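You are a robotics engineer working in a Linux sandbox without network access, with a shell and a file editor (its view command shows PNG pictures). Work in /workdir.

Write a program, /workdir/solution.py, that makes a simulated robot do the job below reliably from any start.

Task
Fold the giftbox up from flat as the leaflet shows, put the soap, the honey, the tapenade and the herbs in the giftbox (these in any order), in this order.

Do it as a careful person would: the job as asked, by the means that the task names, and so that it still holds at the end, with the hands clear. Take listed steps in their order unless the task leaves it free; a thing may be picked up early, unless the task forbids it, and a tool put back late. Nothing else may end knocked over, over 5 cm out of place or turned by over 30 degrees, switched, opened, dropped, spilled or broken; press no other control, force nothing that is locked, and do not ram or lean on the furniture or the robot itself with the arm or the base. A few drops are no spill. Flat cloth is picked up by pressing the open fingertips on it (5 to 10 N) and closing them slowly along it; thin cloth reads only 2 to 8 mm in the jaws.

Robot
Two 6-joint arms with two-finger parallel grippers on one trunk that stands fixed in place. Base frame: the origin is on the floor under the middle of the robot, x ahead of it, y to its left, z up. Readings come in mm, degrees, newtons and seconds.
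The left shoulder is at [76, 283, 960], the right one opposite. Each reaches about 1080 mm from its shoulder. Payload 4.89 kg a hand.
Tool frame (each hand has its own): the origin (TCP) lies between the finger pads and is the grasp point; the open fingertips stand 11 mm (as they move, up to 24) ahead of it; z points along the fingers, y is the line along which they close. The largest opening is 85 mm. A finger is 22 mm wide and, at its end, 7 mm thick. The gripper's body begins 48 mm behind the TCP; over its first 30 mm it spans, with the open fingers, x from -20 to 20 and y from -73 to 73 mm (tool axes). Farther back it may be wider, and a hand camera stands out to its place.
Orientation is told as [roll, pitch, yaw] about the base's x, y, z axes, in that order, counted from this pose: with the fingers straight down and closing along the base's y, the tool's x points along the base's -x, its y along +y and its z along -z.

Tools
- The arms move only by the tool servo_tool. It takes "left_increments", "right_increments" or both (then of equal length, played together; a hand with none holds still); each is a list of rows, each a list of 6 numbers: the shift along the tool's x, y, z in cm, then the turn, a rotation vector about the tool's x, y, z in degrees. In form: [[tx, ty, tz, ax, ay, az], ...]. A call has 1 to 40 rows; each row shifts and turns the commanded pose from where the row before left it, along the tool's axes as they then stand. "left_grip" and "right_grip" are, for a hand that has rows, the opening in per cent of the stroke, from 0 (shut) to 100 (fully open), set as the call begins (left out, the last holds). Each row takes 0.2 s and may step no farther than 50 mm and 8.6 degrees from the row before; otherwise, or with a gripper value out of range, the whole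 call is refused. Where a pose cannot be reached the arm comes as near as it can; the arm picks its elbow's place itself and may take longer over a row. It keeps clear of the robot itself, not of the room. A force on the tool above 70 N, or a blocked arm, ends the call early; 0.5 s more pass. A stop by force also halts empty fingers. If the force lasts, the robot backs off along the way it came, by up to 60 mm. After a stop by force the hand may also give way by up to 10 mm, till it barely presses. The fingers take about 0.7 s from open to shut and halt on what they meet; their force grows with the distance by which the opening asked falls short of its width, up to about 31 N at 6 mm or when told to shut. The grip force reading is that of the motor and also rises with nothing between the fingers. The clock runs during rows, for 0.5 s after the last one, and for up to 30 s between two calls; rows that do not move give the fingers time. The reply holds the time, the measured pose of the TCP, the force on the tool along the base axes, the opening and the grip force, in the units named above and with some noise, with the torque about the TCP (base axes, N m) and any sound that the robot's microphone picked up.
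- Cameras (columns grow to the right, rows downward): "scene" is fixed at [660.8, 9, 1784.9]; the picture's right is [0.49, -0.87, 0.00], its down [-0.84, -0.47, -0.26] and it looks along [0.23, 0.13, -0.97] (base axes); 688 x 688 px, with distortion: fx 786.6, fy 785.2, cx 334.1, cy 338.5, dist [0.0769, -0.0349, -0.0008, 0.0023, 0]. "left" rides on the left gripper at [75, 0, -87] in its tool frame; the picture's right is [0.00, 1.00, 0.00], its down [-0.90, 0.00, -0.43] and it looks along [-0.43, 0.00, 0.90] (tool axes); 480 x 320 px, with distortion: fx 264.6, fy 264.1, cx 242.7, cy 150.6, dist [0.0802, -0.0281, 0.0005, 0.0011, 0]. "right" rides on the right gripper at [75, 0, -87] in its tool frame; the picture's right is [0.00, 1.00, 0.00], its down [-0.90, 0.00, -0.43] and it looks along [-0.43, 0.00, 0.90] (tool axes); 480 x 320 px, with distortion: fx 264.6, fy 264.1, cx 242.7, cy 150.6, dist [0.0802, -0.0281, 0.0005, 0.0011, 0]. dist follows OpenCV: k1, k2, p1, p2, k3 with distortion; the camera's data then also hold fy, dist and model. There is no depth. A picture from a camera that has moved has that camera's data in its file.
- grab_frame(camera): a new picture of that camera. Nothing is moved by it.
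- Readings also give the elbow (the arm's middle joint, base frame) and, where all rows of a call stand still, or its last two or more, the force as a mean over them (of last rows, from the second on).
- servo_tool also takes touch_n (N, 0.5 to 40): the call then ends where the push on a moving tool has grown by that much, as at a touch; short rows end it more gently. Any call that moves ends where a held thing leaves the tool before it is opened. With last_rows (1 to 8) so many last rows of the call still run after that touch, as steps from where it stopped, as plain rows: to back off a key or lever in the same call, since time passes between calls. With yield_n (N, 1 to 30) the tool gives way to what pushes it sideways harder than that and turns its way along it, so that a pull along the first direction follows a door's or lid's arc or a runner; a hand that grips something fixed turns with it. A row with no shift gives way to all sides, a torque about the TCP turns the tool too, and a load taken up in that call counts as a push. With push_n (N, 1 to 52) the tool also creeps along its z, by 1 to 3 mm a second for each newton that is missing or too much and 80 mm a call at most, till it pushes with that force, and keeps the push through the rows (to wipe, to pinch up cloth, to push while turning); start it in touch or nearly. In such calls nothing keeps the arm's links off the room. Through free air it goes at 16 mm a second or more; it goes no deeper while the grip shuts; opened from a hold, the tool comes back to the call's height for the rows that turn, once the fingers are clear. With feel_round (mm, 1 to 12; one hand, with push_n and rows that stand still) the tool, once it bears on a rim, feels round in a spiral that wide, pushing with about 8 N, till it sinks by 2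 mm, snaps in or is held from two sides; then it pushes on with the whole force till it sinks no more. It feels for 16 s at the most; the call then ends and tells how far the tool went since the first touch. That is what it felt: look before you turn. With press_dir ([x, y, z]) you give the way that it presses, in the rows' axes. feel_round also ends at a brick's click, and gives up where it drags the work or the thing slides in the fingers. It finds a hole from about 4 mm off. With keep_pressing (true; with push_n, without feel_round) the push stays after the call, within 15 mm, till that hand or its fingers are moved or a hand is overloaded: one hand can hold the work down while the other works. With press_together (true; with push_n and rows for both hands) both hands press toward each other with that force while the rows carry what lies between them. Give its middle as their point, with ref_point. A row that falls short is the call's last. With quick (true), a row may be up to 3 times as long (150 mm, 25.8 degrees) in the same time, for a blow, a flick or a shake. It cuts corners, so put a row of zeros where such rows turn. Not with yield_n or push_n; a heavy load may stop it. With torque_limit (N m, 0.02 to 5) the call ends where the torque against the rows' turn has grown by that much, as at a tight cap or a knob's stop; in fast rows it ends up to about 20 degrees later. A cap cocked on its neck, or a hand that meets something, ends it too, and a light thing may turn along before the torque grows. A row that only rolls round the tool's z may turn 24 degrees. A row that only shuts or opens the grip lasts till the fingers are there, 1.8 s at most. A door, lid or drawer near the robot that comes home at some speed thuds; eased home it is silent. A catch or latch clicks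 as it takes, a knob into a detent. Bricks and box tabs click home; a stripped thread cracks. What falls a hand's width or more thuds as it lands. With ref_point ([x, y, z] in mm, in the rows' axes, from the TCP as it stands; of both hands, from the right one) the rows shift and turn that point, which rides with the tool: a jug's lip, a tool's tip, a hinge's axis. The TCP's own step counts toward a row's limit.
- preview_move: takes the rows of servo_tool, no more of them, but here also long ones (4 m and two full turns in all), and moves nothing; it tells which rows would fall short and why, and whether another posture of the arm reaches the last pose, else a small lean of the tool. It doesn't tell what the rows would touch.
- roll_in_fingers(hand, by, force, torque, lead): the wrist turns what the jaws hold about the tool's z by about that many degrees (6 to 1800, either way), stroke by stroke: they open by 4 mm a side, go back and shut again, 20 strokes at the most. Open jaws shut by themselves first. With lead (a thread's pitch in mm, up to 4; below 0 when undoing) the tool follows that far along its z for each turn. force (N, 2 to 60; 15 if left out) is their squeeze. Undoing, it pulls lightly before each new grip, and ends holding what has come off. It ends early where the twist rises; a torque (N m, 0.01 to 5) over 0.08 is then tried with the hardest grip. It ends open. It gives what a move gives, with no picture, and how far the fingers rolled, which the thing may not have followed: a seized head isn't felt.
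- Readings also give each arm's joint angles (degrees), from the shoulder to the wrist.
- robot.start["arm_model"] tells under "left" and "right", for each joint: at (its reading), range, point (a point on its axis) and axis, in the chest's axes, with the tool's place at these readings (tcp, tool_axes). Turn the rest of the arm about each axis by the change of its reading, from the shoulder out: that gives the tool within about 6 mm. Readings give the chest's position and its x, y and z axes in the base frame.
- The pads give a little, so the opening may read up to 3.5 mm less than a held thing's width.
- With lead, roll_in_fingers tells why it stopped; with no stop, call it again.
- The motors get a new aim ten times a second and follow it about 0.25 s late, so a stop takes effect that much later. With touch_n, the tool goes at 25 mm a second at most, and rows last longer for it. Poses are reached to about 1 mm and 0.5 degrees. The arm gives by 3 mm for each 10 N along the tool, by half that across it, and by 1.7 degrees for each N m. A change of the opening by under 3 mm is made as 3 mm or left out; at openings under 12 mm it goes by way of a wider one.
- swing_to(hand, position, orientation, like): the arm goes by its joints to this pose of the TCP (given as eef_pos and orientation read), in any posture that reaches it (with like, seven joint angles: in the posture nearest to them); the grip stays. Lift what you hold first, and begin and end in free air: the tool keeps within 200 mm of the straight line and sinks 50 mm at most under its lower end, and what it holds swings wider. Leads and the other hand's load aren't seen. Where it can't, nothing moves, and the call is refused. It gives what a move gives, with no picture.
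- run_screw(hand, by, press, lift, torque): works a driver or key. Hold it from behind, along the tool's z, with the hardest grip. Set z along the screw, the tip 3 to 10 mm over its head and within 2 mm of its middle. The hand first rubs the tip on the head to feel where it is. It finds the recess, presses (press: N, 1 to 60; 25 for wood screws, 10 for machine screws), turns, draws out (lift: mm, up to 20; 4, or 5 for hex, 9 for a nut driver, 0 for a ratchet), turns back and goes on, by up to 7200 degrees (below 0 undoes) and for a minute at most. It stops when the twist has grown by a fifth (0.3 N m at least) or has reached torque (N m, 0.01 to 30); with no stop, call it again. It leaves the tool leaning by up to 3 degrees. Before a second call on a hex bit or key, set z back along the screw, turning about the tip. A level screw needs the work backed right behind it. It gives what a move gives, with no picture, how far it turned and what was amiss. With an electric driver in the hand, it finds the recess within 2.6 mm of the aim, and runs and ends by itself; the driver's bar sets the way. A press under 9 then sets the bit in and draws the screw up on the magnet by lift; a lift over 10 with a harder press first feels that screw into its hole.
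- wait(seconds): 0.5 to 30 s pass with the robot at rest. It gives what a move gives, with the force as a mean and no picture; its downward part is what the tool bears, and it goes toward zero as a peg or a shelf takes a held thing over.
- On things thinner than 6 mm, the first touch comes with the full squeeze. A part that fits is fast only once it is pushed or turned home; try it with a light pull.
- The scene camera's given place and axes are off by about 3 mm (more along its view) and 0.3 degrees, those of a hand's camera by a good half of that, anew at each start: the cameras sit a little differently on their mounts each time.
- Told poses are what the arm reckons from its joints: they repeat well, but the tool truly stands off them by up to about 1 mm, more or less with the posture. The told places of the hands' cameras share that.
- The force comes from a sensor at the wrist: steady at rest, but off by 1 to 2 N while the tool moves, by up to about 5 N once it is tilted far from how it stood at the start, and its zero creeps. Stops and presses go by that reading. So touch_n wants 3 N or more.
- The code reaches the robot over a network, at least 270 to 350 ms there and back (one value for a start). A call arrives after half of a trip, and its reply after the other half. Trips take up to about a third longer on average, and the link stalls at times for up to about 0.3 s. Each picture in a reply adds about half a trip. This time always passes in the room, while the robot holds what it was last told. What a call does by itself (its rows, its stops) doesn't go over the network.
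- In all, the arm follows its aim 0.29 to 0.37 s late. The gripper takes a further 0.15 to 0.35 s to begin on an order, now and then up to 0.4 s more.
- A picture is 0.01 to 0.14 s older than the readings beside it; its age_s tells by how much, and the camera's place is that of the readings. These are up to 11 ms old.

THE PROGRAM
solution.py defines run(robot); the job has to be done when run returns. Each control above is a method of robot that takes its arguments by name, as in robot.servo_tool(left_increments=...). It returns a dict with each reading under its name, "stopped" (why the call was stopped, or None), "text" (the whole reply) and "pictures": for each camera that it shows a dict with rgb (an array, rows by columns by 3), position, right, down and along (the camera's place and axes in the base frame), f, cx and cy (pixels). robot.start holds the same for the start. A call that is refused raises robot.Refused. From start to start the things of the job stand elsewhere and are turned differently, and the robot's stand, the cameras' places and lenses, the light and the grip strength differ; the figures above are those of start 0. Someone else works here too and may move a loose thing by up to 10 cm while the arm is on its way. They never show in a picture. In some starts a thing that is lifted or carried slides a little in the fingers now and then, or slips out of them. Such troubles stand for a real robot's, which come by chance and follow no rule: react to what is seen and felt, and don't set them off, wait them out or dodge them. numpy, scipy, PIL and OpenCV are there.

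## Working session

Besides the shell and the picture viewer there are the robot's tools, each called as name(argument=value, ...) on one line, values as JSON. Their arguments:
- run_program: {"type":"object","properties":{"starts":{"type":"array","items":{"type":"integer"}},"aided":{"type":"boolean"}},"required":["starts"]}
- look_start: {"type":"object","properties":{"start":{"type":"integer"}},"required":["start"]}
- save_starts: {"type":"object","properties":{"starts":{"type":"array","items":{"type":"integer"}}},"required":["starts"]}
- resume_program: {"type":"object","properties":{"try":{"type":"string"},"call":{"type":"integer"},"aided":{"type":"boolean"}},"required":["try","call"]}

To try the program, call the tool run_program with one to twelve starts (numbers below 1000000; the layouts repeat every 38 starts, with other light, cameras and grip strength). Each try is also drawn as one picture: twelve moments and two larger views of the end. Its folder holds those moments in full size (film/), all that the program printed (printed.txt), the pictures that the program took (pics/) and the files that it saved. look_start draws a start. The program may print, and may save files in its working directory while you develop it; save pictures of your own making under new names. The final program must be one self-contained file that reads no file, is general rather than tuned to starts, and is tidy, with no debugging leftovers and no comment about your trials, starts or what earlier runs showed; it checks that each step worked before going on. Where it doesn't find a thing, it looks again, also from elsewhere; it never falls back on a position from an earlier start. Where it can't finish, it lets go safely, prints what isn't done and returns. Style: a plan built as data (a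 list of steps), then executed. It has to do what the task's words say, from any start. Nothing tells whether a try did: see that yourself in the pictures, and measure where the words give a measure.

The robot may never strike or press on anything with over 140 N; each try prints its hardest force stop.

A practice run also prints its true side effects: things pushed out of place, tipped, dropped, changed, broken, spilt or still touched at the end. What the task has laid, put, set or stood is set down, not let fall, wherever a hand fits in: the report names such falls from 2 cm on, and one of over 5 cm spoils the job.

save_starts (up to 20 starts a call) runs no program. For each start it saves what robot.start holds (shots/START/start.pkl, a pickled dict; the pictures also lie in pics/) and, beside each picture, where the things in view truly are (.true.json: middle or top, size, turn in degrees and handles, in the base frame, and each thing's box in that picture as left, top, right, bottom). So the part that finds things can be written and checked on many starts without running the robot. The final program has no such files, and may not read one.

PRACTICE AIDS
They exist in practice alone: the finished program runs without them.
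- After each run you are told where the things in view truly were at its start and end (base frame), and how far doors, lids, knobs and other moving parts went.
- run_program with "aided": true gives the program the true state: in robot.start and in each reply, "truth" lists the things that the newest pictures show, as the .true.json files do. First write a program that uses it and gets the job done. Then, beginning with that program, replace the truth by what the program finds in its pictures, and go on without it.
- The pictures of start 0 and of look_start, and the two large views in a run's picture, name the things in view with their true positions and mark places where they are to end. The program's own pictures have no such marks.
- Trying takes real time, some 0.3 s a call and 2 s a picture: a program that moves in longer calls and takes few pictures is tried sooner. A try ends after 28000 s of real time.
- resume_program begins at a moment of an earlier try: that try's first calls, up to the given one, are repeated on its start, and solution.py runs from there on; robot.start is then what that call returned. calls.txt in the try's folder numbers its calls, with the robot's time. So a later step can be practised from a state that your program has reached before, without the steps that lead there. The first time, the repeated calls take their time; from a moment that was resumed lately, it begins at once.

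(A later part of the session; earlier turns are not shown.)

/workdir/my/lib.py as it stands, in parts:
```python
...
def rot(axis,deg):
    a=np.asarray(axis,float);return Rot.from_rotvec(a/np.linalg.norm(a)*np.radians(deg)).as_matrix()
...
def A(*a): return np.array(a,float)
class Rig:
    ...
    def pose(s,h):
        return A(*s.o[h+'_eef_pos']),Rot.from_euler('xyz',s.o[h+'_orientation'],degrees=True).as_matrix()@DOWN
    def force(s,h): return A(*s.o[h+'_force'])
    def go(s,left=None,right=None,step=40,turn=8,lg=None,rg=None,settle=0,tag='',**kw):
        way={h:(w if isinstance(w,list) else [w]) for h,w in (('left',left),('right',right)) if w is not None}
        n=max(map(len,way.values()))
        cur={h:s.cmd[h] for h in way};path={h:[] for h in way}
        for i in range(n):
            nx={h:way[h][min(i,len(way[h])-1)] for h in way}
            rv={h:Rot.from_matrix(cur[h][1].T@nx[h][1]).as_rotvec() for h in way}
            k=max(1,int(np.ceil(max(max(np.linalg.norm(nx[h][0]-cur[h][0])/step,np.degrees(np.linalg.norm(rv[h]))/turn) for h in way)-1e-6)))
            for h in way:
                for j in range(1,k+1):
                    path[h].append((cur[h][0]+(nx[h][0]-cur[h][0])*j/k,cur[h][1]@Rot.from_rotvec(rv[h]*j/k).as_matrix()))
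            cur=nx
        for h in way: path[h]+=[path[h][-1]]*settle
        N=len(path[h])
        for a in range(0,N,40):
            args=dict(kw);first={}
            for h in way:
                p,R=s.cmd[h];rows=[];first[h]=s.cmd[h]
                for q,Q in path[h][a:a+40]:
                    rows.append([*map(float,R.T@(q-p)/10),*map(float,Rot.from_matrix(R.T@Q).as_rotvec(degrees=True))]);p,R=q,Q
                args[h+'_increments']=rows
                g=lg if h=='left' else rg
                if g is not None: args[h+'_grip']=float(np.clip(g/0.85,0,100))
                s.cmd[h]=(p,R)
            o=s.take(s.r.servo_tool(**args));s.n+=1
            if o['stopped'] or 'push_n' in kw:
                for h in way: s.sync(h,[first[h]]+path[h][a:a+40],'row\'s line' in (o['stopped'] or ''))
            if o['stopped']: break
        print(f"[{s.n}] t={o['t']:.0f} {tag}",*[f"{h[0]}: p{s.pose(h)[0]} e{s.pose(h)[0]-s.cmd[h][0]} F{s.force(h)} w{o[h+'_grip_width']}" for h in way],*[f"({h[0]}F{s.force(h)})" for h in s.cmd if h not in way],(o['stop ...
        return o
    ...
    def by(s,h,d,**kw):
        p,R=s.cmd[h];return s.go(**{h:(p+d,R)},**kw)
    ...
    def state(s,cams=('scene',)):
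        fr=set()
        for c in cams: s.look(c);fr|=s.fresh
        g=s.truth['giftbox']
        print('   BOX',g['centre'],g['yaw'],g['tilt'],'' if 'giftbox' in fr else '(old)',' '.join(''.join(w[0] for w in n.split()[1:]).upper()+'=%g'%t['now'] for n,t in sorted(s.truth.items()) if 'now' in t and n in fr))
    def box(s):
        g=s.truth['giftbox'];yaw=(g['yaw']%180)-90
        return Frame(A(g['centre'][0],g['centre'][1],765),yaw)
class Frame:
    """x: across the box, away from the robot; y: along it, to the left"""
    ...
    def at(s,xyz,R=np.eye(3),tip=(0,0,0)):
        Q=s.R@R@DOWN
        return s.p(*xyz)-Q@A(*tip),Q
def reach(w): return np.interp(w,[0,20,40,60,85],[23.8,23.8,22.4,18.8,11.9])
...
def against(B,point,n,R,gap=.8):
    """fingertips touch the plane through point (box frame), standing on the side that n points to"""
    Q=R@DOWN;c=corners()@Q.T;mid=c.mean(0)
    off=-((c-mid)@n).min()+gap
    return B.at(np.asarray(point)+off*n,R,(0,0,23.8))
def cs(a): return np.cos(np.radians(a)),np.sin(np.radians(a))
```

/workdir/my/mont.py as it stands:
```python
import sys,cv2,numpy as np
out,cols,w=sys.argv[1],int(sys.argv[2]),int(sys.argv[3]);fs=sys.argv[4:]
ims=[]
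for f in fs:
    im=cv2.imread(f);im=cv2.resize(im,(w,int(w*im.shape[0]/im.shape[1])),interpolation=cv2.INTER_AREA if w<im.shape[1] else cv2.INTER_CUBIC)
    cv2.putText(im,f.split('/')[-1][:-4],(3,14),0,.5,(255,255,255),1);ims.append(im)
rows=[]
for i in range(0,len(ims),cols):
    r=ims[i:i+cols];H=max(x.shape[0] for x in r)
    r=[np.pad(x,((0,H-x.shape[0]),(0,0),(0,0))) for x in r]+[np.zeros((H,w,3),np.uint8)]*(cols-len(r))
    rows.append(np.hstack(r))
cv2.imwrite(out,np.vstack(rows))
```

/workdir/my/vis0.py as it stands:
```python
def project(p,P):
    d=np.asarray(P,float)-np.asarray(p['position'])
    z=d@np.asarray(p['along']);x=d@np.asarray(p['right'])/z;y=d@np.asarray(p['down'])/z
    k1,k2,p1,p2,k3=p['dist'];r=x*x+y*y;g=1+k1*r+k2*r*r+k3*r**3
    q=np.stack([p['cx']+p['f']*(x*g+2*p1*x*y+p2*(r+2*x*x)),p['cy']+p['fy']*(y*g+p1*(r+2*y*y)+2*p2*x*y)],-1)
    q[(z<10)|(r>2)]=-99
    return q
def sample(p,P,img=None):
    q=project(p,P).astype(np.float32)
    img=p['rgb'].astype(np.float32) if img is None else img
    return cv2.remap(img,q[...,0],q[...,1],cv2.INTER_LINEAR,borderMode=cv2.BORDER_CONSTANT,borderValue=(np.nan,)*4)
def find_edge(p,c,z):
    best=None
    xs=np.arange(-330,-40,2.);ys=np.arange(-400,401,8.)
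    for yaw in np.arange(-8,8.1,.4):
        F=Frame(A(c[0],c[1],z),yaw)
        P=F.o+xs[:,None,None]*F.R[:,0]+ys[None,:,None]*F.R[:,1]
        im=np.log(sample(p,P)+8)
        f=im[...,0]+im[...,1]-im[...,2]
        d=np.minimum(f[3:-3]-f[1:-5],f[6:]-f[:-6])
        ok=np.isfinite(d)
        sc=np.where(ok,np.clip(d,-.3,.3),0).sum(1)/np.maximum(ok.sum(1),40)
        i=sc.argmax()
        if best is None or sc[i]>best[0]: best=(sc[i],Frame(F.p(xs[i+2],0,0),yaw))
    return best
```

View /workdir/my/v.jpg

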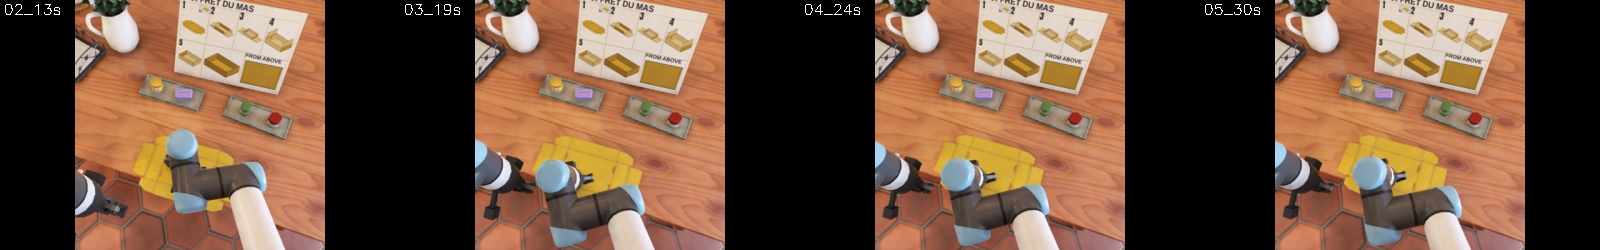

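```bash
cd /workdir; python3 - <<'E'
s=open('my/lib.py').read()
s=s.replace("DOWN=np","""import builtins
def print(*a):
    with open('log.txt','a') as f: builtins.print(*a,file=f)
DOWN=np""",1)
s=s.replace("            if o['stopped']: break\n","""            extra=[l for l in o['text'].splitlines() if not l.startswith(('t:','left_','right_','chest','left joints','right joints','stopped in row'))]
            if extra: print('   TEXT',extra)
            for h in way:
                if np.linalg.norm(s.pose(h)[0]-s.cmd[h][0])>5+.7*np.linalg.norm(s.force(h)):
                    print('LOST',h,s.pose(h)[0],s.cmd[h][0]);raise RuntimeError('lost')
            if o['stopped']: break
""")
open('my/lib.py','w').write(s)
E
cat > my/e5.py <<'E'
HAND={1:'left',-1:'right'}
def mv(g,s,way,w=None,**kw):
    return g.go(**{HAND[s]:way,'lg' if s>0 else 'rg':w},**kw)
def park(g,B,s,w=None):
    p,R=g.cmd[HAND[s]]
    mv(g,s,[(A(p[0],p[1],max(p[2],765+130)),R),(A(B.o[0]-30,B.o[1]+s*270,765+200),DOWN)],w,step=48,tag='park')
def hold(g,B,s,xy,R,tip):
    mv(g,s,[B.at((*xy,110),R,tip),B.at((*xy,7),R,tip)],0,step=48)
    g.by(HAND[s],-12*Z,touch_n=4,step=2);g.by(HAND[s],-6*Z,settle=2,tag='hold')
def slide(g,E):
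    B=g.box()
    mv(g,-1,[B.at((0,0,80),tip=(0,0,19)),B.at((0,0,8),tip=(0,0,19))],60)
    g.by('right',-12*Z,touch_n=4,step=2);g.by('right',-5*Z,settle=2)
    z=g.cmd['right'][0][2]-765
    g.go(right=E.at((33,0,z)),step=10,turn=3,settle=2)
    g.by('right',60*Z)
    g.state(('right',))
def wall(g,top=149):
    B=g.box()
    RR=rot(Y,-35)@rot(Z,90);tip=(0,-7,24)
    mv(g,-1,[B.at((-125,0,80),RR,tip),B.at((-115,0,-22),RR,tip)],0)
    hold(g,B,1,(20,20),rot(X,-40),(0,7,24))
    def arc(a):
        c,s=cs(a)
        if a<55: return B.at((-61-44.3*c+8,0,44.3*s-11.5),RR,tip)
        return against(B,(-61-29*c,0,.8+29*s),A(-s,0,-c),RR)
    g.go(right=[B.at((-97,0,-22),RR,tip)]+[arc(x) for x in np.linspace(0,top,13)],step=15,settle=3,tag='wall')
    g.state(('right',))
    g.go(right=[arc(x) for x in np.linspace(top,55,6)]+[B.at((-110,0,40),RR,tip)],step=20)
    g.state(('right',))
    park(g,B,1)
def turn(g,E):
    B=g.box();R=rot(Z,90)
    mv(g,-1,[B.at((-110,0,90),R,(0,0,24)),B.at((-63,0,70),R,(0,0,24)),B.at((-61,0,15),R,(0,0,24))],40)
    mv(g,-1,B.at((-61,0,15),R,(0,0,24)),0,settle=4,tag='pinch')
    o=E.p(40,0,0);way=[]
    for t in np.linspace(0,1,25):
        F=Frame(B.o+(o-B.o)*t,B.yaw+(E.yaw-180-B.yaw)*t);way.append(F.at((-61,0,15.5),R,(0,0,24)))
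    mv(g,-1,way,settle=2,tag='turn')
    mv(g,-1,way[-1],40,settle=3)
    g.by('right',80*Z);print(o,E.yaw)
    g.state(('right',))
    mv(g,-1,g.box().at((0,0,130)))
def hold_end(g,B,s): hold(g,B,-s,(0,-s*40),rot(X,s*35)@rot(Z,-s*90),(-11,0,24))
def ears(g,s,top=160,a=78):
    B=g.box();ca,sa=cs(a)
    for f in (1,-1):
        nin=A(-f*sa,0,ca);up=A(f*ca,0,sa);H=A(f*61,s*88.5,.8)
        def arc(e,gap=.8,dz=0):
            c,sn=cs(e);p=H+up*22+36*(c*s*Y+sn*nin);n=sn*s*Y-c*nin;n[2]=0;p[2]=16+dz
            return against(B,p,n/np.linalg.norm(n),np.eye(3),gap)
        mv(g,s,[arc(0,16,70),arc(0,16)],0)
        mv(g,s,[arc(e) for e in np.linspace(0,top,13)],settle=2,tag='ear')
        g.state((HAND[s],))
        mv(g,s,[arc(e) for e in np.linspace(top,70,7)]+[arc(70,3,70)])
        g.state((HAND[s],))
def lift(g,s):
    B=g.box();R=rot(Y,-45)@rot(Z,-s*90);tip=(-11,s*7,10)
    def arc(a,dx=0,dz=0):
        c,sn=cs(a);return B.at((-62+dx,s*(91+33*c+.8*sn),33*sn+dz),R,tip)
    mv(g,s,[arc(0,-30,90),arc(0,-25,-10),arc(0,0,-10)],0)
    mv(g,s,[arc(a) for a in np.linspace(0,85,10)],settle=2,tag='lift')
    g.state((HAND[s],HAND[-s]))
    mv(g,s,[arc(a) for a in np.linspace(85,30,5)]+[arc(30,-30),arc(30,-30,120)])
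    g.state((HAND[s],))
def tuck(g,s):
    B=g.box();I=np.eye(3)
    def P(u,z,w): return B.at((0,s*(u+w/2),z),I,(0,0,reach(w)))   # u: face of the inner finger
    w=38
    mv(g,s,[P(180,125,w),P(180,45,w)],w)
    mv(g,s,[P(160,52,w),P(140,62,w),P(120,69,w),P(100,72,w)],step=10,settle=2,tag='up')
    g.state((HAND[s],))
    mv(g,s,[P(85,70,w),P(73,63,w),P(66,56,w),P(62,49,w)],step=8,settle=2,tag='over')
    g.state((HAND[s],))
    for u,z,w in ((58,36,38),(64,28,28),(74,22,18),(84,17,8)):
        mv(g,s,P(u,z,w),w,step=4,settle=2,tag='down')
        g.state((HAND[s],))
    mv(g,s,P(88.4,15,0),0,settle=5,tag='pinch')
    g.state((HAND[s],HAND[-s]))
    mv(g,s,P(88.4,15,0),25,settle=3)
    g.by(HAND[s],90*Z)
    g.state((HAND[s],))
def run(robot):
    g=Rig(robot);B=g.box();E=Frame(A(646.1,60,765),-1.3)
    steps=[lambda:park(g,B,1),lambda:slide(g,E),lambda:wall(g),lambda:turn(g,E),lambda:wall(g),lambda:park(g,g.box(),-1),
       lambda:hold_end(g,g.box(),-1),lambda:ears(g,-1),lambda:lift(g,-1),lambda:tuck(g,-1)]
    for i,f in enumerate(steps):
        if FROM<=i<=TO: print('STEP',i);f()
FROM,TO=0,99
E
cat my/lib.py my/vis0.py my/e5.py > solution.py
cat > my/last.sh <<'E'
ls -d /workdir/runs/* | tail -1
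E
chmod +x my/last.sh
```

```text
(no output)
```

run_program(starts=[0], aided=true)

```text
start 0: the program ran to its end; ended at 154 s after 71 calls; force stops 0; side effects: gift is still touched; picture: runs/010_start0/film.png
truly, at the start (base frame, mm): giftbox middle [806.0, 87.0, 766.0], turned -96.0 degrees; soap middle [1000.0, 225.0, 786.0], turned -74.0 degrees; giftbox inside top [810.0, 87.0, 767.0], turned -96.0 degrees; honey middle [997.0, 335.0, 796.0], turned -89.0 degrees; tapenade middle [986.0, -142.0, 796.0], turned -91.0 degrees; herbs middle [988.0, -32.0, 798.0], turned -91.0 degrees; giftbox left front ear middle [737.0, 210.0, 766.0], turned to 0.0 degrees (shut 90.0, open 0.0); giftbox left inner wall middle [823.0, 248.0, 766.0], turned to 0.0 degrees (shut 90.0, open 0.0); giftbox left wall top middle [820.0, 224.0, 766.0], turned to 0.0 degrees (shut 90.0, open 0.0); giftbox left outer wall middle [818.0, 200.0, 766.0], turned to 0.0 degrees (shut 90.0, open 0.0); giftbox right front ear middle [713.0, -18.0, 766.0], turned to 0.0 degrees (shut 90.0, open 0.0); giftbox front wall middle [723.0, 96.0, 766.0], turned to 0.0 degrees (shut 90.0, open 0.0); giftbox right inner wall middle [789.0, -73.0, 766.0], turned to 0.0 degrees (shut 90.0, open 0.0); giftbox right wall top middle [792.0, -49.0, 766.0], turned to 0.0 degrees (shut 90.0, open 0.0); giftbox left back ear middle [899.0, 193.0, 766.0], turned to 0.0 degrees (shut 90.0, open 0.0); giftbox right outer wall middle [794.0, -25.0, 766.0], turned to 0.0 degrees (shut 90.0, open 0.0)
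truly, at the end (base frame, mm): giftbox middle [689.0, 60.0, 766.0], turned 90.0 degrees; soap middle [1000.0, 225.0, 786.0], turned -74.0 degrees; giftbox inside top [685.0, 60.0, 767.0], turned 90.0 degrees; honey middle [997.0, 335.0, 796.0], turned -89.0 degrees; tapenade middle [986.0, -142.0, 796.0], turned -91.0 degrees; herbs middle [988.0, -32.0, 798.0], turned -91.0 degrees; giftbox left inner wall middle [689.0, -42.0, 835.0], turned to 1.5 degrees (shut 90.0, open 0.0); giftbox right outer wall middle [690.0, 173.0, 766.0], turned to 0.4 degrees (shut 90.0, open 0.0); giftbox left wall top middle [689.0, -40.0, 812.0], turned to 4.5 degrees (shut 90.0, open 0.0); giftbox back wall middle [617.0, 61.0, 785.0], turned to 60.2 degrees (shut 90.0, open 0.0); giftbox front wall middle [761.0, 60.0, 785.0], turned to 60.9 degrees (shut 90.0, open 0.0); giftbox right wall top middle [690.0, 197.0, 766.0], turned to -0.0 degrees (shut 90.0, open 0.0); giftbox right back ear middle [619.0, 175.0, 784.0], turned to -0.8 degrees (shut 90.0, open 0.0); giftbox right front ear middle [761.0, 174.0, 784.0], turned to -0.5 degrees (shut 90.0, open 0.0); giftbox left outer wall middle [689.0, -35.0, 788.0], turned to 78.8 degrees (shut 90.0, open 0.0); giftbox left back ear middle [640.0, -27.0, 797.0], turned to 93.0 degrees (shut 90.0, open 0.0)
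truly, parts that move: giftbox left front ear turns from 90 (shut) to 0 (open) degrees: 0 at the start, -11.5 to 160.5 on the way, 152 at the end; giftbox left inner wall turns from 90 (shut) to 0 (open) degrees: 0 at the start, 0 to 9.1 on the way, 1.5 at the end; giftbox left wall top turns from 90 (shut) to 0 (open) degrees: 0 at the start, 0 to 16.1 on the way, 4.5 at the end; giftbox left outer wall turns from 90 (shut) to 0 (open) degrees: 0 at the start, 0 to 138.9 on the way, 78.8 at the end; giftbox right front ear turns from 90 (shut) to 0 (open) degrees: 0 at the start, -11.5 to 0 on the way, -0.5 at the end; giftbox front wall turns from 90 (shut) to 0 (open) degrees: 0 at the start, 0 to 143.1 on the way, 60.9 at the end; giftbox right inner wall turns from 90 (shut) to 0 (open) degrees: 0 at the start, 0 to 0 on the way, -0 at the end; giftbox right wall top turns from 90 (shut) to 0 (open) degrees: 0 at the start, 0 to 0 on the way, -0 at the end
```

```bash
cd /workdir; d=$(my/last.sh); ls $d; grep -vE 't=[0-9]+ ( |park)' $d/log.txt | sed 's/ p\[[^]]*\]//; s/ [A-Z]*=-\?0\(\.[0-9]\)\?\b//g;s/  */ /g'
```

```text
calls.txt
film
film.png
log.txt
pics
printed.txt
solution.py
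STEP 0
STEP 1
 BOX [691.0, 69.0, 766.0] -92.0 0 
STEP 2
[11] t=26 hold l: e[-0. 0.3 5.3] F[-4. 2. 13.8] w0.0 (rF[-0.4 0.8 2.2]) 
[12] t=30 wall r: e[-0.9 0.4 2. ] F[-5.1 0.2 6.6] w0.0 (lF[-2.6 2.1 13.2]) 
 BOX [692.0, 69.0, 766.0] -92.0 0 FW=143.1 LFE=-11.5 RFE=-11.5
 BOX [692.0, 69.0, 766.0] -92.0 0 FW=77.4
STEP 3
[18] t=43 pinch r: e[ 0.1 -0.3 0.3] F[-0.5 0.1 0.4] w2.0 (lF[ 0. -0.5 0. ]) 
[19] t=49 turn r: e[-0.1 -0. -0.1] F[-0.1 0.4 -0.3] w2.0 (lF[-0.4 0. 0.2]) 
[686.1 59.1 765. ] -1.3
 BOX [686.0, 59.0, 766.0] 88.0 0 FW=77.5
STEP 4
[27] t=68 hold l: e[-0. 0.3 5.6] F[-4.1 1.8 14.4] w0.0 (rF[-0.9 0.7 2.1]) 
[28] t=72 wall r: e[-1.1 0.5 2.8] F[-4.4 1.2 6.1] w0.0 (lF[-1.9 1.8 13.5]) 
 BOX [688.0, 59.0, 766.0] 89.0 0 BW=141.1 FW=77.4 LBE=-7.5 RBE=-7.5
 BOX [688.0, 59.0, 766.0] 89.0 0 BW=76.6 FW=77.4
STEP 5
STEP 6
[36] t=90 hold l: e[0. 0.8 5.5] F[-3.7 1.6 14.2] w0.0 (rF[-0.2 0.8 -0.3]) 
STEP 7
[38] t=97 ear r: e[-1.1 0.2 1.3] F[-0.7 0.3 -0.2] w0.0 (lF[-4. 1.8 13.9]) 
 BOX [687.0, 59.0, 766.0] 89.0 0 BW=76.5 FW=72.2 LFE=157.9
 BOX [687.0, 59.0, 766.0] 89.0 0 BW=76.5 FW=72.2 LFE=86
[43] t=107 ear r: e[-0.6 0.8 1.1] F[-0.6 0.5 -0.2] w0.0 (lF[-3.1 1.8 13.7]) 
 BOX [688.0, 59.0, 766.0] 89.0 0 BW=72 FW=72.2 LBE=160.1 LFE=86
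 BOX [688.0, 59.0, 766.0] 89.0 0 BW=72 FW=72.2 LBE=87 LFE=86
STEP 8
[48] t=119 lift r: e[-1.2 0.6 1.3] F[-0.7 -0.4 2.8] w0.0 (lF[-0.5 1.3 12.9]) 
 BOX [689.0, 59.0, 766.0] 90.0 0 BW=72 FW=72.2 LBE=87.4 LOW=84
 BOX [689.0, 59.0, 766.0] 90.0 0 BW=72 FW=72.2 LBE=87 LFE=86
STEP 9
[54] t=132 up r: e[-1.2 1. 0.7] F[-0.4 -0.6 -0.6] w38.1 (lF[-0.7 1.4 13.2]) 
 BOX [689.0, 59.0, 766.0] 90.0 0 BW=72 FW=72.2 LBE=90.1 LFE=90.1 LIW=3.9 LOW=90.2 LWT=4.5
[56] t=135 over r: e[-0.9 1.3 1.8] F[-0.9 -0.5 2.2] w38.1 (lF[-0.4 1.5 13. ]) 
 BOX [689.0, 59.0, 766.0] 90.0 0 BW=65.3 FW=65.4 LBE=149.5 LFE=149.6 LIW=7.7 LOW=121.5 LWT=9.9
[58] t=138 down r: e[-1. 1.3 3.6] F[-0.5 0.5 4. ] w38.1 (lF[ 0. 1.6 13.2]) 
 BOX [689.0, 59.0, 766.0] 90.0 0 BW=59.6 FW=59.7 LBE=159.6 LFE=159.8 LIW=7.8 LOW=132.2 LWT=15
[60] t=140 down r: e[-1.1 0.8 2.8] F[-0.1 -0.8 4.3] w27.9 (lF[ 0.1 1.4 12.9]) 
 BOX [689.0, 59.0, 766.0] 90.0 0 BW=46.2 FW=46.3 LBE=156.9 LFE=157 LIW=1 LOW=138.9 LWT=4.9
[62] t=143 down r: e[-0.9 0.6 1.6] F[ 0. -0.3 2.3] w18.0 (lF[-0.4 1.8 12.7]) 
 BOX [689.0, 59.0, 766.0] 90.0 0 BW=45.7 FW=45.8 LBE=153.4 LFE=153.5 LIW=1 LOW=136.1 LWT=4.5
[64] t=145 down r: e[-1.2 0.7 1.3] F[-0.6 -0.8 1.6] w8.2 (lF[-0.2 1.6 13.7]) 
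 BOX [689.0, 59.0, 766.0] 90.0 0 BW=49.3 FW=49.4 LBE=149.3 LFE=149.4 LIW=1 LOW=130.5 LWT=4.4
[66] t=148 pinch r: e[-1.4 1. 1.9] F[-0.1 -1. 1.4] w0.0 (lF[-0.6 2. 13. ]) 
 BOX [689.0, 59.0, 766.0] 90.0 0 BW=51.3 FW=51.5 LBE=140.4 LFE=140.6 LIW=1 LOW=123.5 LWT=4.4
 BOX [689.0, 60.0, 766.0] 90.0 0 BW=60.2 FW=60.9 LBE=93 LIW=1.5 LOW=78.8 LWT=4.5
```

```bash
cd /workdir; python3 - <<'E'
s=open('my/e5.py').read()
s=s.replace("def tuck(g,s):","""def precrease(g,s,top=135):
    B=g.box();R=rot(Y,-45)@rot(Z,-s*90);tip=(-11,s*7,10)
    def arc(a,dx=0,dz=0):
        c,sn=cs(a);c2,s2=cs(a/2);r=np.interp(a,[0,90],[22,32])
        return B.at((-58+dx,s*(134.8+4.8*c2+r*c+.8*sn),4.8*s2+r*sn+dz+np.interp(a,[80,110],[0,10])),R,tip)
    mv(g,s,[arc(0,-30,90),arc(0,-25,-12),arc(0,0,-12)],0)
    hold(g,B,-s,(25,s*103),rot(X,s*35)@rot(Z,-s*90),(-11,0,24))
    mv(g,s,[arc(a) for a in np.linspace(0,top,13)],settle=2,tag='pre')
    g.state((HAND[s],HAND[-s]))
    mv(g,s,[arc(a) for a in np.linspace(top,50,5)]+[arc(50,-30),arc(50,-30,60)])
    g.state((HAND[s],))
    park(g,B,-s);park(g,B,s)
def tuck(g,s):""")
s=s.replace("lambda:slide(g,E),","lambda:slide(g,E),lambda:precrease(g,-1),")
open('my/e5.py','w').write(s)
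E
cat my/lib.py my/vis0.py my/e5.py > solution.py
cat > my/log.sh <<'E'
d=${2:-$(/workdir/my/last.sh)}; sed -n "/STEP $1\$/,\$p" $d/log.txt | grep -vE 't=[0-9]+ ( |park|hold)' | sed 's/ p\[[^]]*\]//; s/ [A-Z]*=-\?0\(\.[0-9]\)\?\b//g;s/  */ /g;s/\.0\b//g'
E
chmod +x my/log.sh
```

```text
(no output)
```

run_program(starts=[0], aided=true)

```text
start 0: the program ran to its end; ended at 184 s after 82 calls; force stops 0; side effects: gift is still touched; picture: runs/011_start0/film.png
truly, at the start (base frame, mm): giftbox middle [806.0, 87.0, 766.0], turned -96.0 degrees; soap middle [1000.0, 225.0, 786.0], turned -74.0 degrees; giftbox inside top [810.0, 87.0, 767.0], turned -96.0 degrees; honey middle [997.0, 335.0, 796.0], turned -89.0 degrees; tapenade middle [986.0, -142.0, 796.0], turned -91.0 degrees; herbs middle [988.0, -32.0, 798.0], turned -91.0 degrees; giftbox left front ear middle [737.0, 210.0, 766.0], turned to 0.0 degrees (shut 90.0, open 0.0); giftbox left inner wall middle [823.0, 248.0, 766.0], turned to 0.0 degrees (shut 90.0, open 0.0); giftbox left wall top middle [820.0, 224.0, 766.0], turned to 0.0 degrees (shut 90.0, open 0.0); giftbox left outer wall middle [818.0, 200.0, 766.0], turned to 0.0 degrees (shut 90.0, open 0.0); giftbox right front ear middle [713.0, -18.0, 766.0], turned to 0.0 degrees (shut 90.0, open 0.0); giftbox front wall middle [723.0, 96.0, 766.0], turned to 0.0 degrees (shut 90.0, open 0.0); giftbox right inner wall middle [789.0, -73.0, 766.0], turned to 0.0 degrees (shut 90.0, open 0.0); giftbox right wall top middle [792.0, -49.0, 766.0], turned to 0.0 degrees (shut 90.0, open 0.0); giftbox left back ear middle [899.0, 193.0, 766.0], turned to 0.0 degrees (shut 90.0, open 0.0); giftbox right outer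 wall middle [794.0, -25.0, 766.0], turned to 0.0 degrees (shut 90.0, open 0.0)
truly, at the end (base frame, mm): giftbox middle [690.0, 61.0, 766.0], turned 90.0 degrees; soap middle [1000.0, 225.0, 786.0], turned -74.0 degrees; giftbox inside top [686.0, 61.0, 767.0], turned 90.0 degrees; honey middle [997.0, 335.0, 796.0], turned -89.0 degrees; tapenade middle [986.0, -142.0, 796.0], turned -91.0 degrees; herbs middle [988.0, -32.0, 798.0], turned -91.0 degrees; giftbox left inner wall middle [690.0, -32.0, 835.0], turned to 1.3 degrees (shut 90.0, open 0.0); giftbox right outer wall middle [689.0, 174.0, 766.0], turned to 0.7 degrees (shut 90.0, open 0.0); giftbox left wall top middle [690.0, -37.0, 812.0], turned to 20.2 degrees (shut 90.0, open 0.0); giftbox back wall middle [618.0, 60.0, 785.0], turned to 61.0 degrees (shut 90.0, open 0.0); giftbox front wall middle [761.0, 61.0, 785.0], turned to 61.3 degrees (shut 90.0, open 0.0); giftbox right wall top middle [689.0, 197.0, 769.0], turned to 55.4 degrees (shut 90.0, open 0.0); giftbox right back ear middle [618.0, 175.0, 784.0], turned to -1.3 degrees (shut 90.0, open 0.0); giftbox right front ear middle [761.0, 176.0, 784.0], turned to -1.3 degrees (shut 90.0, open 0.0); giftbox right inner wall middle [689.0, 210.0, 788.0], turned to 0.2 degrees (shut 90.0, open 0.0); giftbox left outer wall middle [690.0, -34.0, 788.0], turned to 80.1 degrees (shut 90.0, open 0.0)
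truly, parts that move: giftbox left front ear turns from 90 (shut) to 0 (open) degrees: 0 at the start, -12.3 to 161.3 on the way, 153.3 at the end; giftbox left inner wall turns from 90 (shut) to 0 (open) degrees: 0 at the start, 0 to 10 on the way, 1.3 at the end; giftbox left wall top turns from 90 (shut) to 0 (open) degrees: 0 at the start, 0 to 43 on the way, 20.2 at the end; giftbox left outer wall turns from 90 (shut) to 0 (open) degrees: 0 at the start, 0 to 139 on the way, 80.1 at the end; giftbox right front ear turns from 90 (shut) to 0 (open) degrees: 0 at the start, -12.6 to 0.1 on the way, -1.3 at the end; giftbox front wall turns from 90 (shut) to 0 (open) degrees: 0 at the start, 0 to 143.3 on the way, 61.3 at the end; giftbox right inner wall turns from 90 (shut) to 0 (open) degrees: 0 at the start, 0 to 7.9 on the way, 0.2 at the end; giftbox right wall top turns from 90 (shut) to 0 (open) degrees: 0 at the start, 0 to 121.9 on the way, 55.4 at the end
```

```bash
cd /workdir; my/log.sh 2 | sed '/STEP 4/,/STEP 9/d'
```

```text
STEP 2
[12] t=32 pre r: e[-2.6 0.8 2.2] F[-5.7 -3.5 7.1] w0 (lF[ 0.8 3.3 10.6]) 
 BOX [695, 70, 766] -93 0 RIW=7.7 RWT=121.9
 BOX [694, 70, 766] -92 0 RIW=1.4 RWT=66.8
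STEP 3
[23] t=61 wall r: e[-1.3 1. 1.8] F[-6.1 0.6 5.8] w0 (lF[-1.5 1.1 13.2]) 
 BOX [694, 70, 766] -92 0 FW=143.3 LFE=-12.3 RFE=-12.6 RWT=57.7
 BOX [694, 70, 766] -92 0 FW=77.9 RFE=-1.3
[59] t=149 lift r: e[-0.8 0.8 -0.3] F[-0.6 -0.8 3.5] w0 (lF[-0.2 1.7 12.9]) 
 BOX [689, 60, 766] 90 0 BW=72.7 FW=72.9 LBE=88 LOW=84.3 RBE=-1.3 RFE=-1.3 RWT=55.4
 BOX [689, 60, 766] 90 0 BW=72.7 FW=72.9 LBE=88 LFE=86.8 RBE=-1.3 RFE=-1.3 RWT=55.4
STEP 10
[65] t=162 up r: e[-0.8 1.4 -0.7] F[ 0.1 -1. -0.5] w38.1 (lF[-0.2 2.2 13.1]) 
 BOX [689, 60, 766] 90 0 BW=72.7 FW=72.9 LBE=91.1 LFE=91.1 LIW=4.2 LOW=90.8 LWT=5 RBE=-1.3 RWT=55.4
[67] t=165 over r: e[-0.7 2.2 0.2] F[ 0.1 -0.5 2.9] w38.1 (lF[-0.3 2. 13.1]) 
 BOX [689, 60, 766] 90 0 BW=65.7 FW=65.7 LBE=151.6 LFE=151.5 LIW=8.9 LOW=122.2 LWT=14.2 RBE=-1.3 RWT=55.4
[69] t=168 down r: e[-0.3 2.5 2.3] F[0.5 1.7 4.4] w38.4 (lF[ 0.1 1.7 13.3]) 
 BOX [689, 60, 766] 90 0 BW=60.4 FW=60.4 LBE=158.9 LFE=158.9 LIW=8.9 LOW=130.9 LWT=27.2 RBE=-1.3 RWT=55.4
[71] t=170 down r: e[-0.3 4.6 4.7] F[-0.6 5.7 9.5] w29.6 (lF[ 0.2 1.6 13.1]) 
 BOX [689, 60, 766] 90 0 BW=55.9 FW=56 LBE=161.2 LFE=161.3 LIW=1.6 LOW=137.2 LWT=37.6 RBE=-1.3 RWT=55.4
[73] t=173 down r: e[-1.1 1.5 0.7] F[-0.1 -0.2 3.5] w17.7 (lF[-0.1 2.1 12.9]) 
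 BOX [689, 60, 766] 90 0 BW=44.8 FW=44.8 LBE=155.9 LFE=155.9 LIW=1.6 LOW=138.9 LWT=20.4 RBE=-1.3 RWT=55.4
[75] t=175 down r: e[-0.7 1.7 0.3] F[ 0.2 -0.3 2.3] w7.1 (lF[ 0. 2. 13.4]) 
 BOX [689, 60, 766] 90 0 BW=47 FW=47.1 LBE=151.9 LFE=151.9 LIW=1.5 LOW=133.9 LWT=20.4 RBE=-1.3 RWT=55.4
[77] t=178 pinch r: e[-1.2 1.8 -0.3] F[-0.6 -0.9 1.5] w0 (lF[ 0. 1.9 13.1]) 
 BOX [689, 60, 766] 90 0 BW=50.2 FW=50.3 LBE=148.3 LFE=148.4 LIW=1.5 LOW=129.2 LWT=20.3 RBE=-1.3 RWT=55.4
 BOX [690, 61, 766] 90 0 BW=61 FW=61.3 LIW=1.3 LOW=80.1 LWT=20.2 RBE=-1.3 RFE=-1.3 RWT=55.4
```

```bash
cd /workdir; grep -B1 'STEP 7' runs/011_start0/log.txt | cut -c1-50; sed -i 's/lambda:hold_end(g,g.box(),-1),lambda:ears(g,-1),lambda:lift(g,-1),lambda:tuck(g,-1)/lambda:hold_end(g,g.box(),1),lambda:ears(g,1),lambda:lift(g,1),lambda:tuck(g,1)/; s/^FROM,TO=.*/FROM,TO=7,99/' my/e5.py; sed -i 's/g=Rig(robot);B=g.box()/g=Rig(robot);g.state();B=g.box()/' my/e5.py; cat my/lib.py my/vis0.py my/e5.py > solution.py
```

```text
[44] t=113 park r: p[ 657.5 -209.3  965.5] e[0.5 1
STEP 7
```

resume_program(try="011_start0", call=44, aided=true)

```text
start 0: the program ran to its end; ended at 185 s after 39 calls; force stops 0; side effects: gift is still touched; picture: runs/012_start0/film.png
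truly, at the start (base frame, mm): giftbox middle [806.0, 87.0, 766.0], turned -96.0 degrees; soap middle [1000.0, 225.0, 786.0], turned -74.0 degrees; giftbox inside top [810.0, 87.0, 767.0], turned -96.0 degrees; honey middle [997.0, 335.0, 796.0], turned -89.0 degrees; tapenade middle [986.0, -142.0, 796.0], turned -91.0 degrees; herbs middle [988.0, -32.0, 798.0], turned -91.0 degrees; giftbox left front ear middle [737.0, 210.0, 766.0], turned to 0.0 degrees (shut 90.0, open 0.0); giftbox left inner wall middle [823.0, 248.0, 766.0], turned to 0.0 degrees (shut 90.0, open 0.0); giftbox left wall top middle [820.0, 224.0, 766.0], turned to 0.0 degrees (shut 90.0, open 0.0); giftbox left outer wall middle [818.0, 200.0, 766.0], turned to 0.0 degrees (shut 90.0, open 0.0); giftbox right front ear middle [713.0, -18.0, 766.0], turned to 0.0 degrees (shut 90.0, open 0.0); giftbox front wall middle [723.0, 96.0, 766.0], turned to 0.0 degrees (shut 90.0, open 0.0); giftbox right inner wall middle [789.0, -73.0, 766.0], turned to 0.0 degrees (shut 90.0, open 0.0); giftbox right wall top middle [792.0, -49.0, 766.0], turned to 0.0 degrees (shut 90.0, open 0.0); giftbox left back ear middle [899.0, 193.0, 766.0], turned to 0.0 degrees (shut 90.0, open 0.0); giftbox right outer wall middle [794.0, -25.0, 766.0], turned to 0.0 degrees (shut 90.0, open 0.0)
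truly, at the end (base frame, mm): giftbox middle [678.0, 58.0, 766.0], turned 100.0 degrees; soap middle [1000.0, 225.0, 786.0], turned -74.0 degrees; giftbox inside top [674.0, 57.0, 767.0], turned 100.0 degrees; honey middle [997.0, 335.0, 796.0], turned -89.0 degrees; tapenade middle [986.0, -142.0, 796.0], turned -91.0 degrees; herbs middle [988.0, -32.0, 798.0], turned -91.0 degrees; giftbox left outer wall middle [698.0, -53.0, 766.0], turned to 0.9 degrees (shut 90.0, open 0.0); giftbox front wall middle [743.0, 70.0, 788.0], turned to 77.7 degrees (shut 90.0, open 0.0); giftbox back wall middle [613.0, 47.0, 788.0], turned to 77.5 degrees (shut 90.0, open 0.0); giftbox left front ear middle [763.0, -43.0, 786.0], turned to -0.3 degrees (shut 90.0, open 0.0); giftbox left wall top middle [702.0, -77.0, 767.0], turned to 0.7 degrees (shut 90.0, open 0.0); giftbox left back ear middle [633.0, -67.0, 786.0], turned to -0.5 degrees (shut 90.0, open 0.0); giftbox left inner wall middle [706.0, -101.0, 767.0], turned to 0.0 degrees (shut 90.0, open 0.0); giftbox right inner wall middle [651.0, 207.0, 787.0], turned to -1.4 degrees (shut 90.0, open 0.0); giftbox right back ear middle [594.0, 160.0, 786.0], turned to 1.4 degrees (shut 90.0, open 0.0); giftbox right front ear middle [722.0, 183.0, 786.0], turned to 1.4 degrees (shut 90.0, open 0.0)
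truly, parts that move: giftbox left front ear turns from 90 (shut) to 0 (open) degrees: 0 at the start, -12.3 to 0.1 on the way, -0.3 at the end; giftbox left inner wall turns from 90 (shut) to 0 (open) degrees: 0 at the start, 0 to 0 on the way, 0 at the end; giftbox left wall top turns from 90 (shut) to 0 (open) degrees: 0 at the start, 0 to 0.7 on the way, 0.7 at the end; giftbox left outer wall turns from 90 (shut) to 0 (open) degrees: 0 at the start, 0 to 0.9 on the way, 0.9 at the end; giftbox right front ear turns from 90 (shut) to 0 (open) degrees: 0 at the start, -12.6 to 1.5 on the way, 1.4 at the end; giftbox front wall turns from 90 (shut) to 0 (open) degrees: 0 at the start, 0 to 143.3 on the way, 77.7 at the end; giftbox right inner wall turns from 90 (shut) to 0 (open) degrees: 0 at the start, -2.1 to 7.9 on the way, -1.4 at the end; giftbox right wall top turns from 90 (shut) to 0 (open) degrees: 0 at the start, 0 to 121.9 on the way, 52.8 at the end
```

```bash
cd /workdir; my/log.sh 9; d=$(my/last.sh); python3 my/mont.py my/v.jpg 4 400 $(ls $d/pics/*t.png | tail -16)
```

```text
STEP 9
[16] t=150 lift l: e[-0.7 -0.6 0.4] F[ 0. -0.8 1. ] w0 (rF[ 1.5 -1.6 12.6]) 
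 BOX [678, 58, 766] 100 0 BW=85.7 FW=77.7 RBE=1.7 RIW=-1.4 RWT=52.8
 BOX [678, 58, 766] 100 0 BW=77.5 FW=77.7 RBE=1.4 RIW=-1.4
STEP 10
[22] t=162 up l: e[-0.6 -0.7 0.2] F[0.3 0.6 0.2] w38.1 (rF[ 1.7 -1.5 12.5]) 
 BOX [678, 58, 766] 100 0 BW=77.5 FW=77.7 RBE=1.4 RIW=-1.4 RWT=52.8
[24] t=166 over l: e[-0.4 -0.9 -0.3] F[0. 0.1 0.6] w38.1 (rF[ 1.6 -1.6 12.5]) 
 BOX [678, 58, 766] 100 0 BW=77.5 FW=77.7 RBE=1.4 RFE=1.4 RIW=-1.4 RWT=52.8
[26] t=169 down l: e[-0.2 -0.8 -0.1] F[0.2 0.1 0.5] w38.1 (rF[ 1.8 -1.9 12.3]) 
 BOX [678, 58, 766] 100 0 BW=77.5 FW=77.7 RBE=1.4 RFE=1.4 RIW=-1.4 RWT=52.8
[28] t=171 down l: e[-0.3 -0.4 0.6] F[ 0.6 -0.1 0.9] w27.9 (rF[ 1.7 -1.4 12.4]) 
 BOX [678, 58, 766] 100 0 BW=77.5 FW=77.7 RBE=1.4 RFE=1.4 RIW=-1.4 RWT=52.8
[30] t=174 down l: e[-0.4 -0.9 0. ] F[ 0.2 -0.6 0.5] w18 (rF[ 1.6 -1.5 12. ]) 
 BOX [678, 58, 766] 100 0 BW=77.5 FW=77.7 RBE=1.4 RFE=1.4 RIW=-1.4 RWT=52.8
[32] t=176 down l: e[-0.6 -0.6 0.4] F[ 0.3 -0.3 0.4] w8.2 (rF[ 1.7 -1.5 12.6]) 
 BOX [678, 58, 766] 100 0 BW=77.5 FW=77.7 RBE=1.4 RFE=1.4 RIW=-1.4 RWT=52.8
[34] t=179 pinch l: e[-0.8 -1.3 0.9] F[-0.2 -0.1 0.9] w0 (rF[ 1.5 -1.7 12.3]) 
 BOX [678, 58, 766] 100 0 BW=77.5 FW=77.7 RBE=1.4 RFE=1.4 RIW=-1.4 RWT=52.8
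 BOX [678, 58, 766] 100 0 BW=77.5 FW=77.7 RBE=1.4 RFE=1.4 RIW=-1.4
```

View /workdir/my/v.jpg

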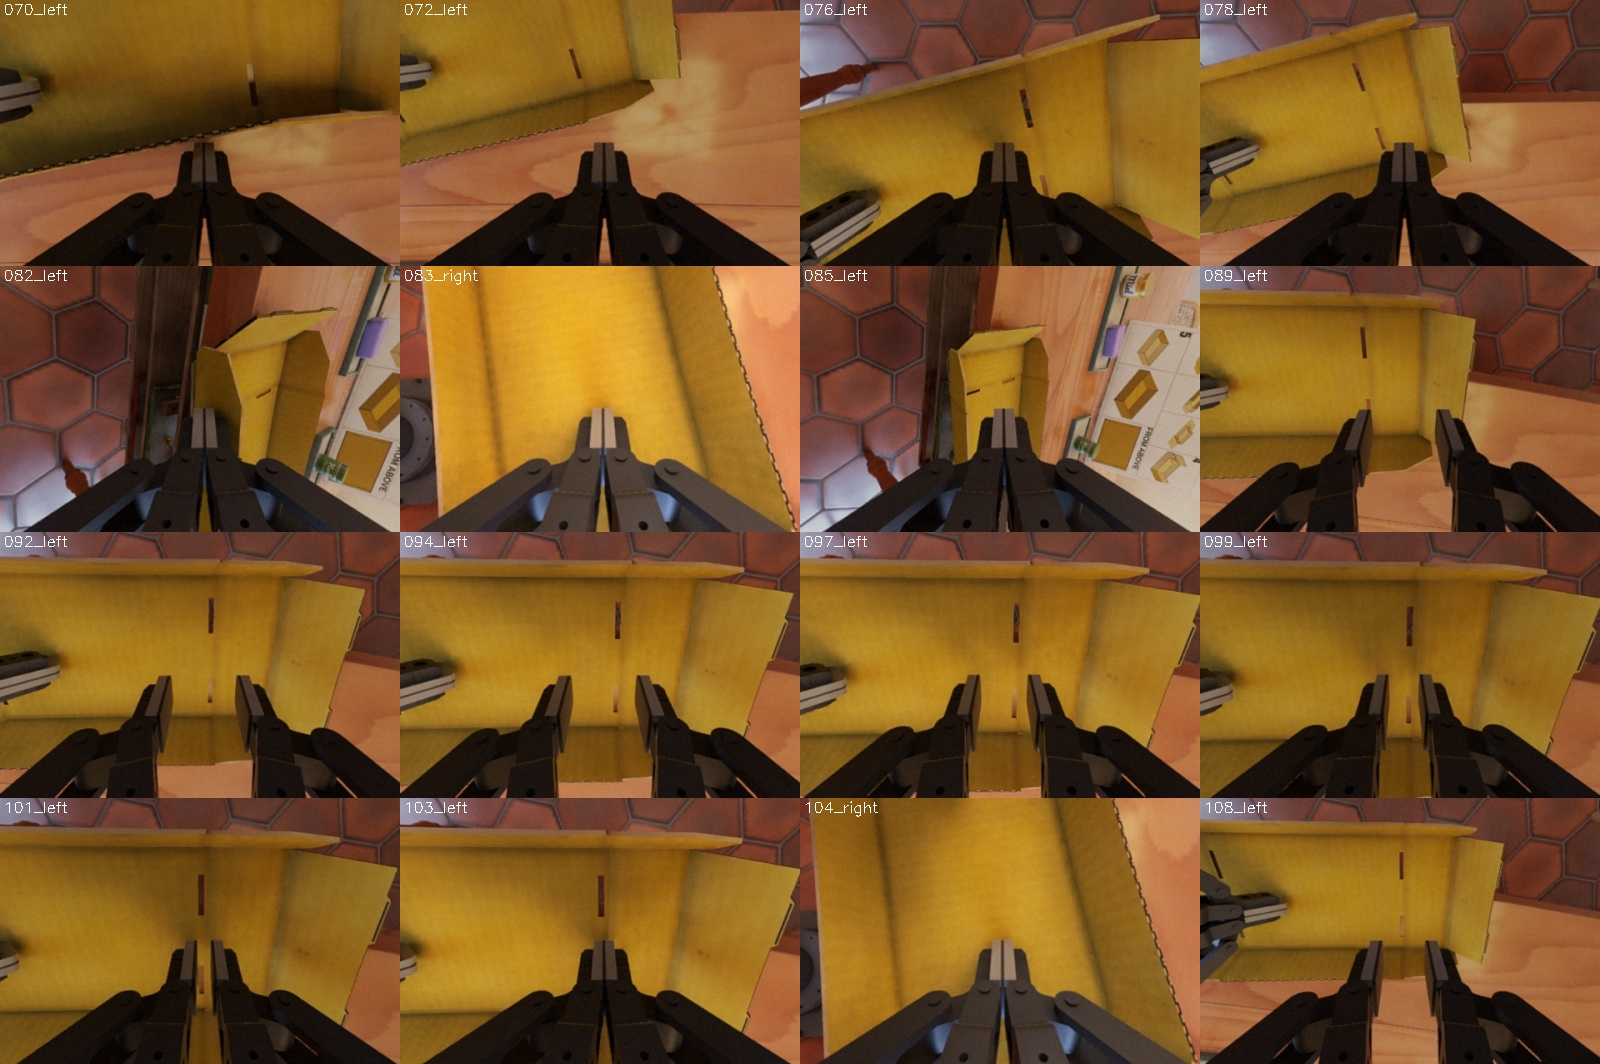

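```bash
cd /workdir; d=$(my/last.sh); head -12 $d/log.txt | cut -c1-140; grep -B4 'STEP 7' runs/011_start0/log.txt | cut -c1-90; grep -n 'def run' -A2 solution.py
```

```text
   BOX [687.0, 59.0, 766.0] 89.0 0  LBE=-0.5 LFE=-0.4 LIW=0 LOW=0 LWT=-0 RBE=-1.3 RFE=-1.3 RIW=0.2 ROW=0 RWT=55.4
STEP 7
[2] t=118  r: p[686.5  13.7 797.7] e[ 0.3 -0.6 -0.3] F[ 1.  -0.3  0. ] w0.0 (lF[ 0.2 -0.2 -0.3]) 
[3] t=120  r: p[686.6  13.7 792.7] e[ 0.4 -0.6  0. ] F[ 0.9 -0.9  1. ] w0.0 (lF[-0.2 -0.6 -0.4]) stopped in row 5 (right hand): touch
[4] t=122 hold r: p[686.6  13.7 792.3] e[ 0.4 -0.6  5.6] F[-2.5 -1.  12.2] w0.0 (lF[ 0.1 -0.5 -0.1]) 
STEP 8
[5] t=124  l: p[781.2 181.5 805.1] e[-0.5 -0.4  0.3] F[ 0.  -0.2  0.5] w0.0 (rF[-2.6 -1.5 12.4]) 
[6] t=128 ear l: p[728.6 118.  805.9] e[-0.3  0.3  1.1] F[1.7 1.1 1.5] w0.0 (rF[-2.7 -3.7 12.6]) 
   BOX [676.0, 57.0, 766.0] 102.0 0  BW=77.2 FW=119.9 LBE=-0.5 LFE=-0.4 LIW=0 LOW=0 LWT=-0 RFE=-6.3 ROW=-0 RWT=55
[8] t=132  l: p[725.7 171.7 875.5] e[-0.2  0.   0.7] F[ 0.3  0.2 -0.1] w0.0 (rF[-2.1 -2.4 11.8]) 
   BOX [674.0, 57.0, 766.0] 103.0 0  BW=77.2 FW=77.9 LBE=-0.5 LFE=-0.4 LIW=0 LOW=0 LWT=-0 RFE=1.5 RIW=0.1 ROW=0
[10] t=134  l: p[596.3 185.3 805.3] e[-0.3  0.2  0.5] F[-0.4 -0.2  0.6] w0.0 (rF[-2.9 -2.  12.5]) 
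   BOX [687.0, 59.0, 766.0] 89.0 0  BW=77.5 FW=77.7 LBE=-0.5 LFE=-0.4 LOW=0 RBE=-1.3 RFE=-
[43] t=109 park l: p[656.2 330.1 964.6] e[ 0.2  1.1 -0.4] F[ 0.3 -0.6 -0.6] w0.0 (rF[-0.7 
STEP 6
[44] t=113 park r: p[ 657.5 -209.3  965.5] e[0.5 1.7 0.5] F[-0.4  0.6 -0.8] w0.0 (lF[-0.3 
STEP 7
218:def run(robot):
219-    g=Rig(robot);g.state();B=g.box();E=Frame(A(646.1,60,765),-1.3)
220-    steps=[lambda:park(g,B,1),lambda:slide(g,E),lambda:precrease(g,-1),lambda:wall(g),lambda:turn(g,E),lambda:wall(g),lambda:park(g,g.box(),-1),
```

```bash
cd /workdir; python3 - <<'E'
s=open('my/e5.py').read()
a=s.index("def precrease");b=s.index("def tuck")
s=s[:a]+"""def precrease(g,s):
    B=g.box()
    def P(al,ps,d=12):
        e=lambda a:A(0,s*cs(a)[0],cs(a)[1])
        return B.at(A(0,s*90.8,.8)+44*e(al)+4.8*e((al+ps)/2)+d*e(ps),rot(X,-s*(90-ps)),(0,0,23.8))
    mv(g,s,[P(45,45,70),P(45,45)],40)
    g.state((HAND[s],))
    mv(g,s,P(45,45),0,settle=4,tag='grip')
    mv(g,s,[P(45-33*t,45+67*t) for t in np.linspace(0,1,12)],settle=2,tag='pre')
    g.state((HAND[s],))
    mv(g,s,[P(12+28*t,112-22*t) for t in np.linspace(0,1,5)],settle=2,tag='back')
    mv(g,s,P(40,90),38,settle=3)
    mv(g,s,P(40,90,70))
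    g.state((HAND[s],))
"""+s[b:]
s=s.replace("lambda:precrease(g,-1),","").replace("lambda:tuck(g,1)","lambda:precrease(g,1),lambda:tuck(g,1)").replace("FROM,TO=7","FROM,TO=0")
a=s.index("    mv(g,s,[P(180,125");b=s.index("    for u,z,w in")
s=s[:a]+"""    mv(g,s,[P(155,105,w),P(150,58,w)],w)
    mv(g,s,[P(125,64,w),P(105,69,w),P(85,70,w),P(68,64,w)],step=10,settle=2,tag='up')
    g.state((HAND[s],))
    mv(g,s,[P(62,56,w),P(60,48,w)],step=5,settle=2,tag='over')
    g.state((HAND[s],))
"""+s[b:]
open('my/e5.py','w').write(s)
E
cat my/lib.py my/vis0.py my/e5.py > solution.py
```

```text
(no output)
```

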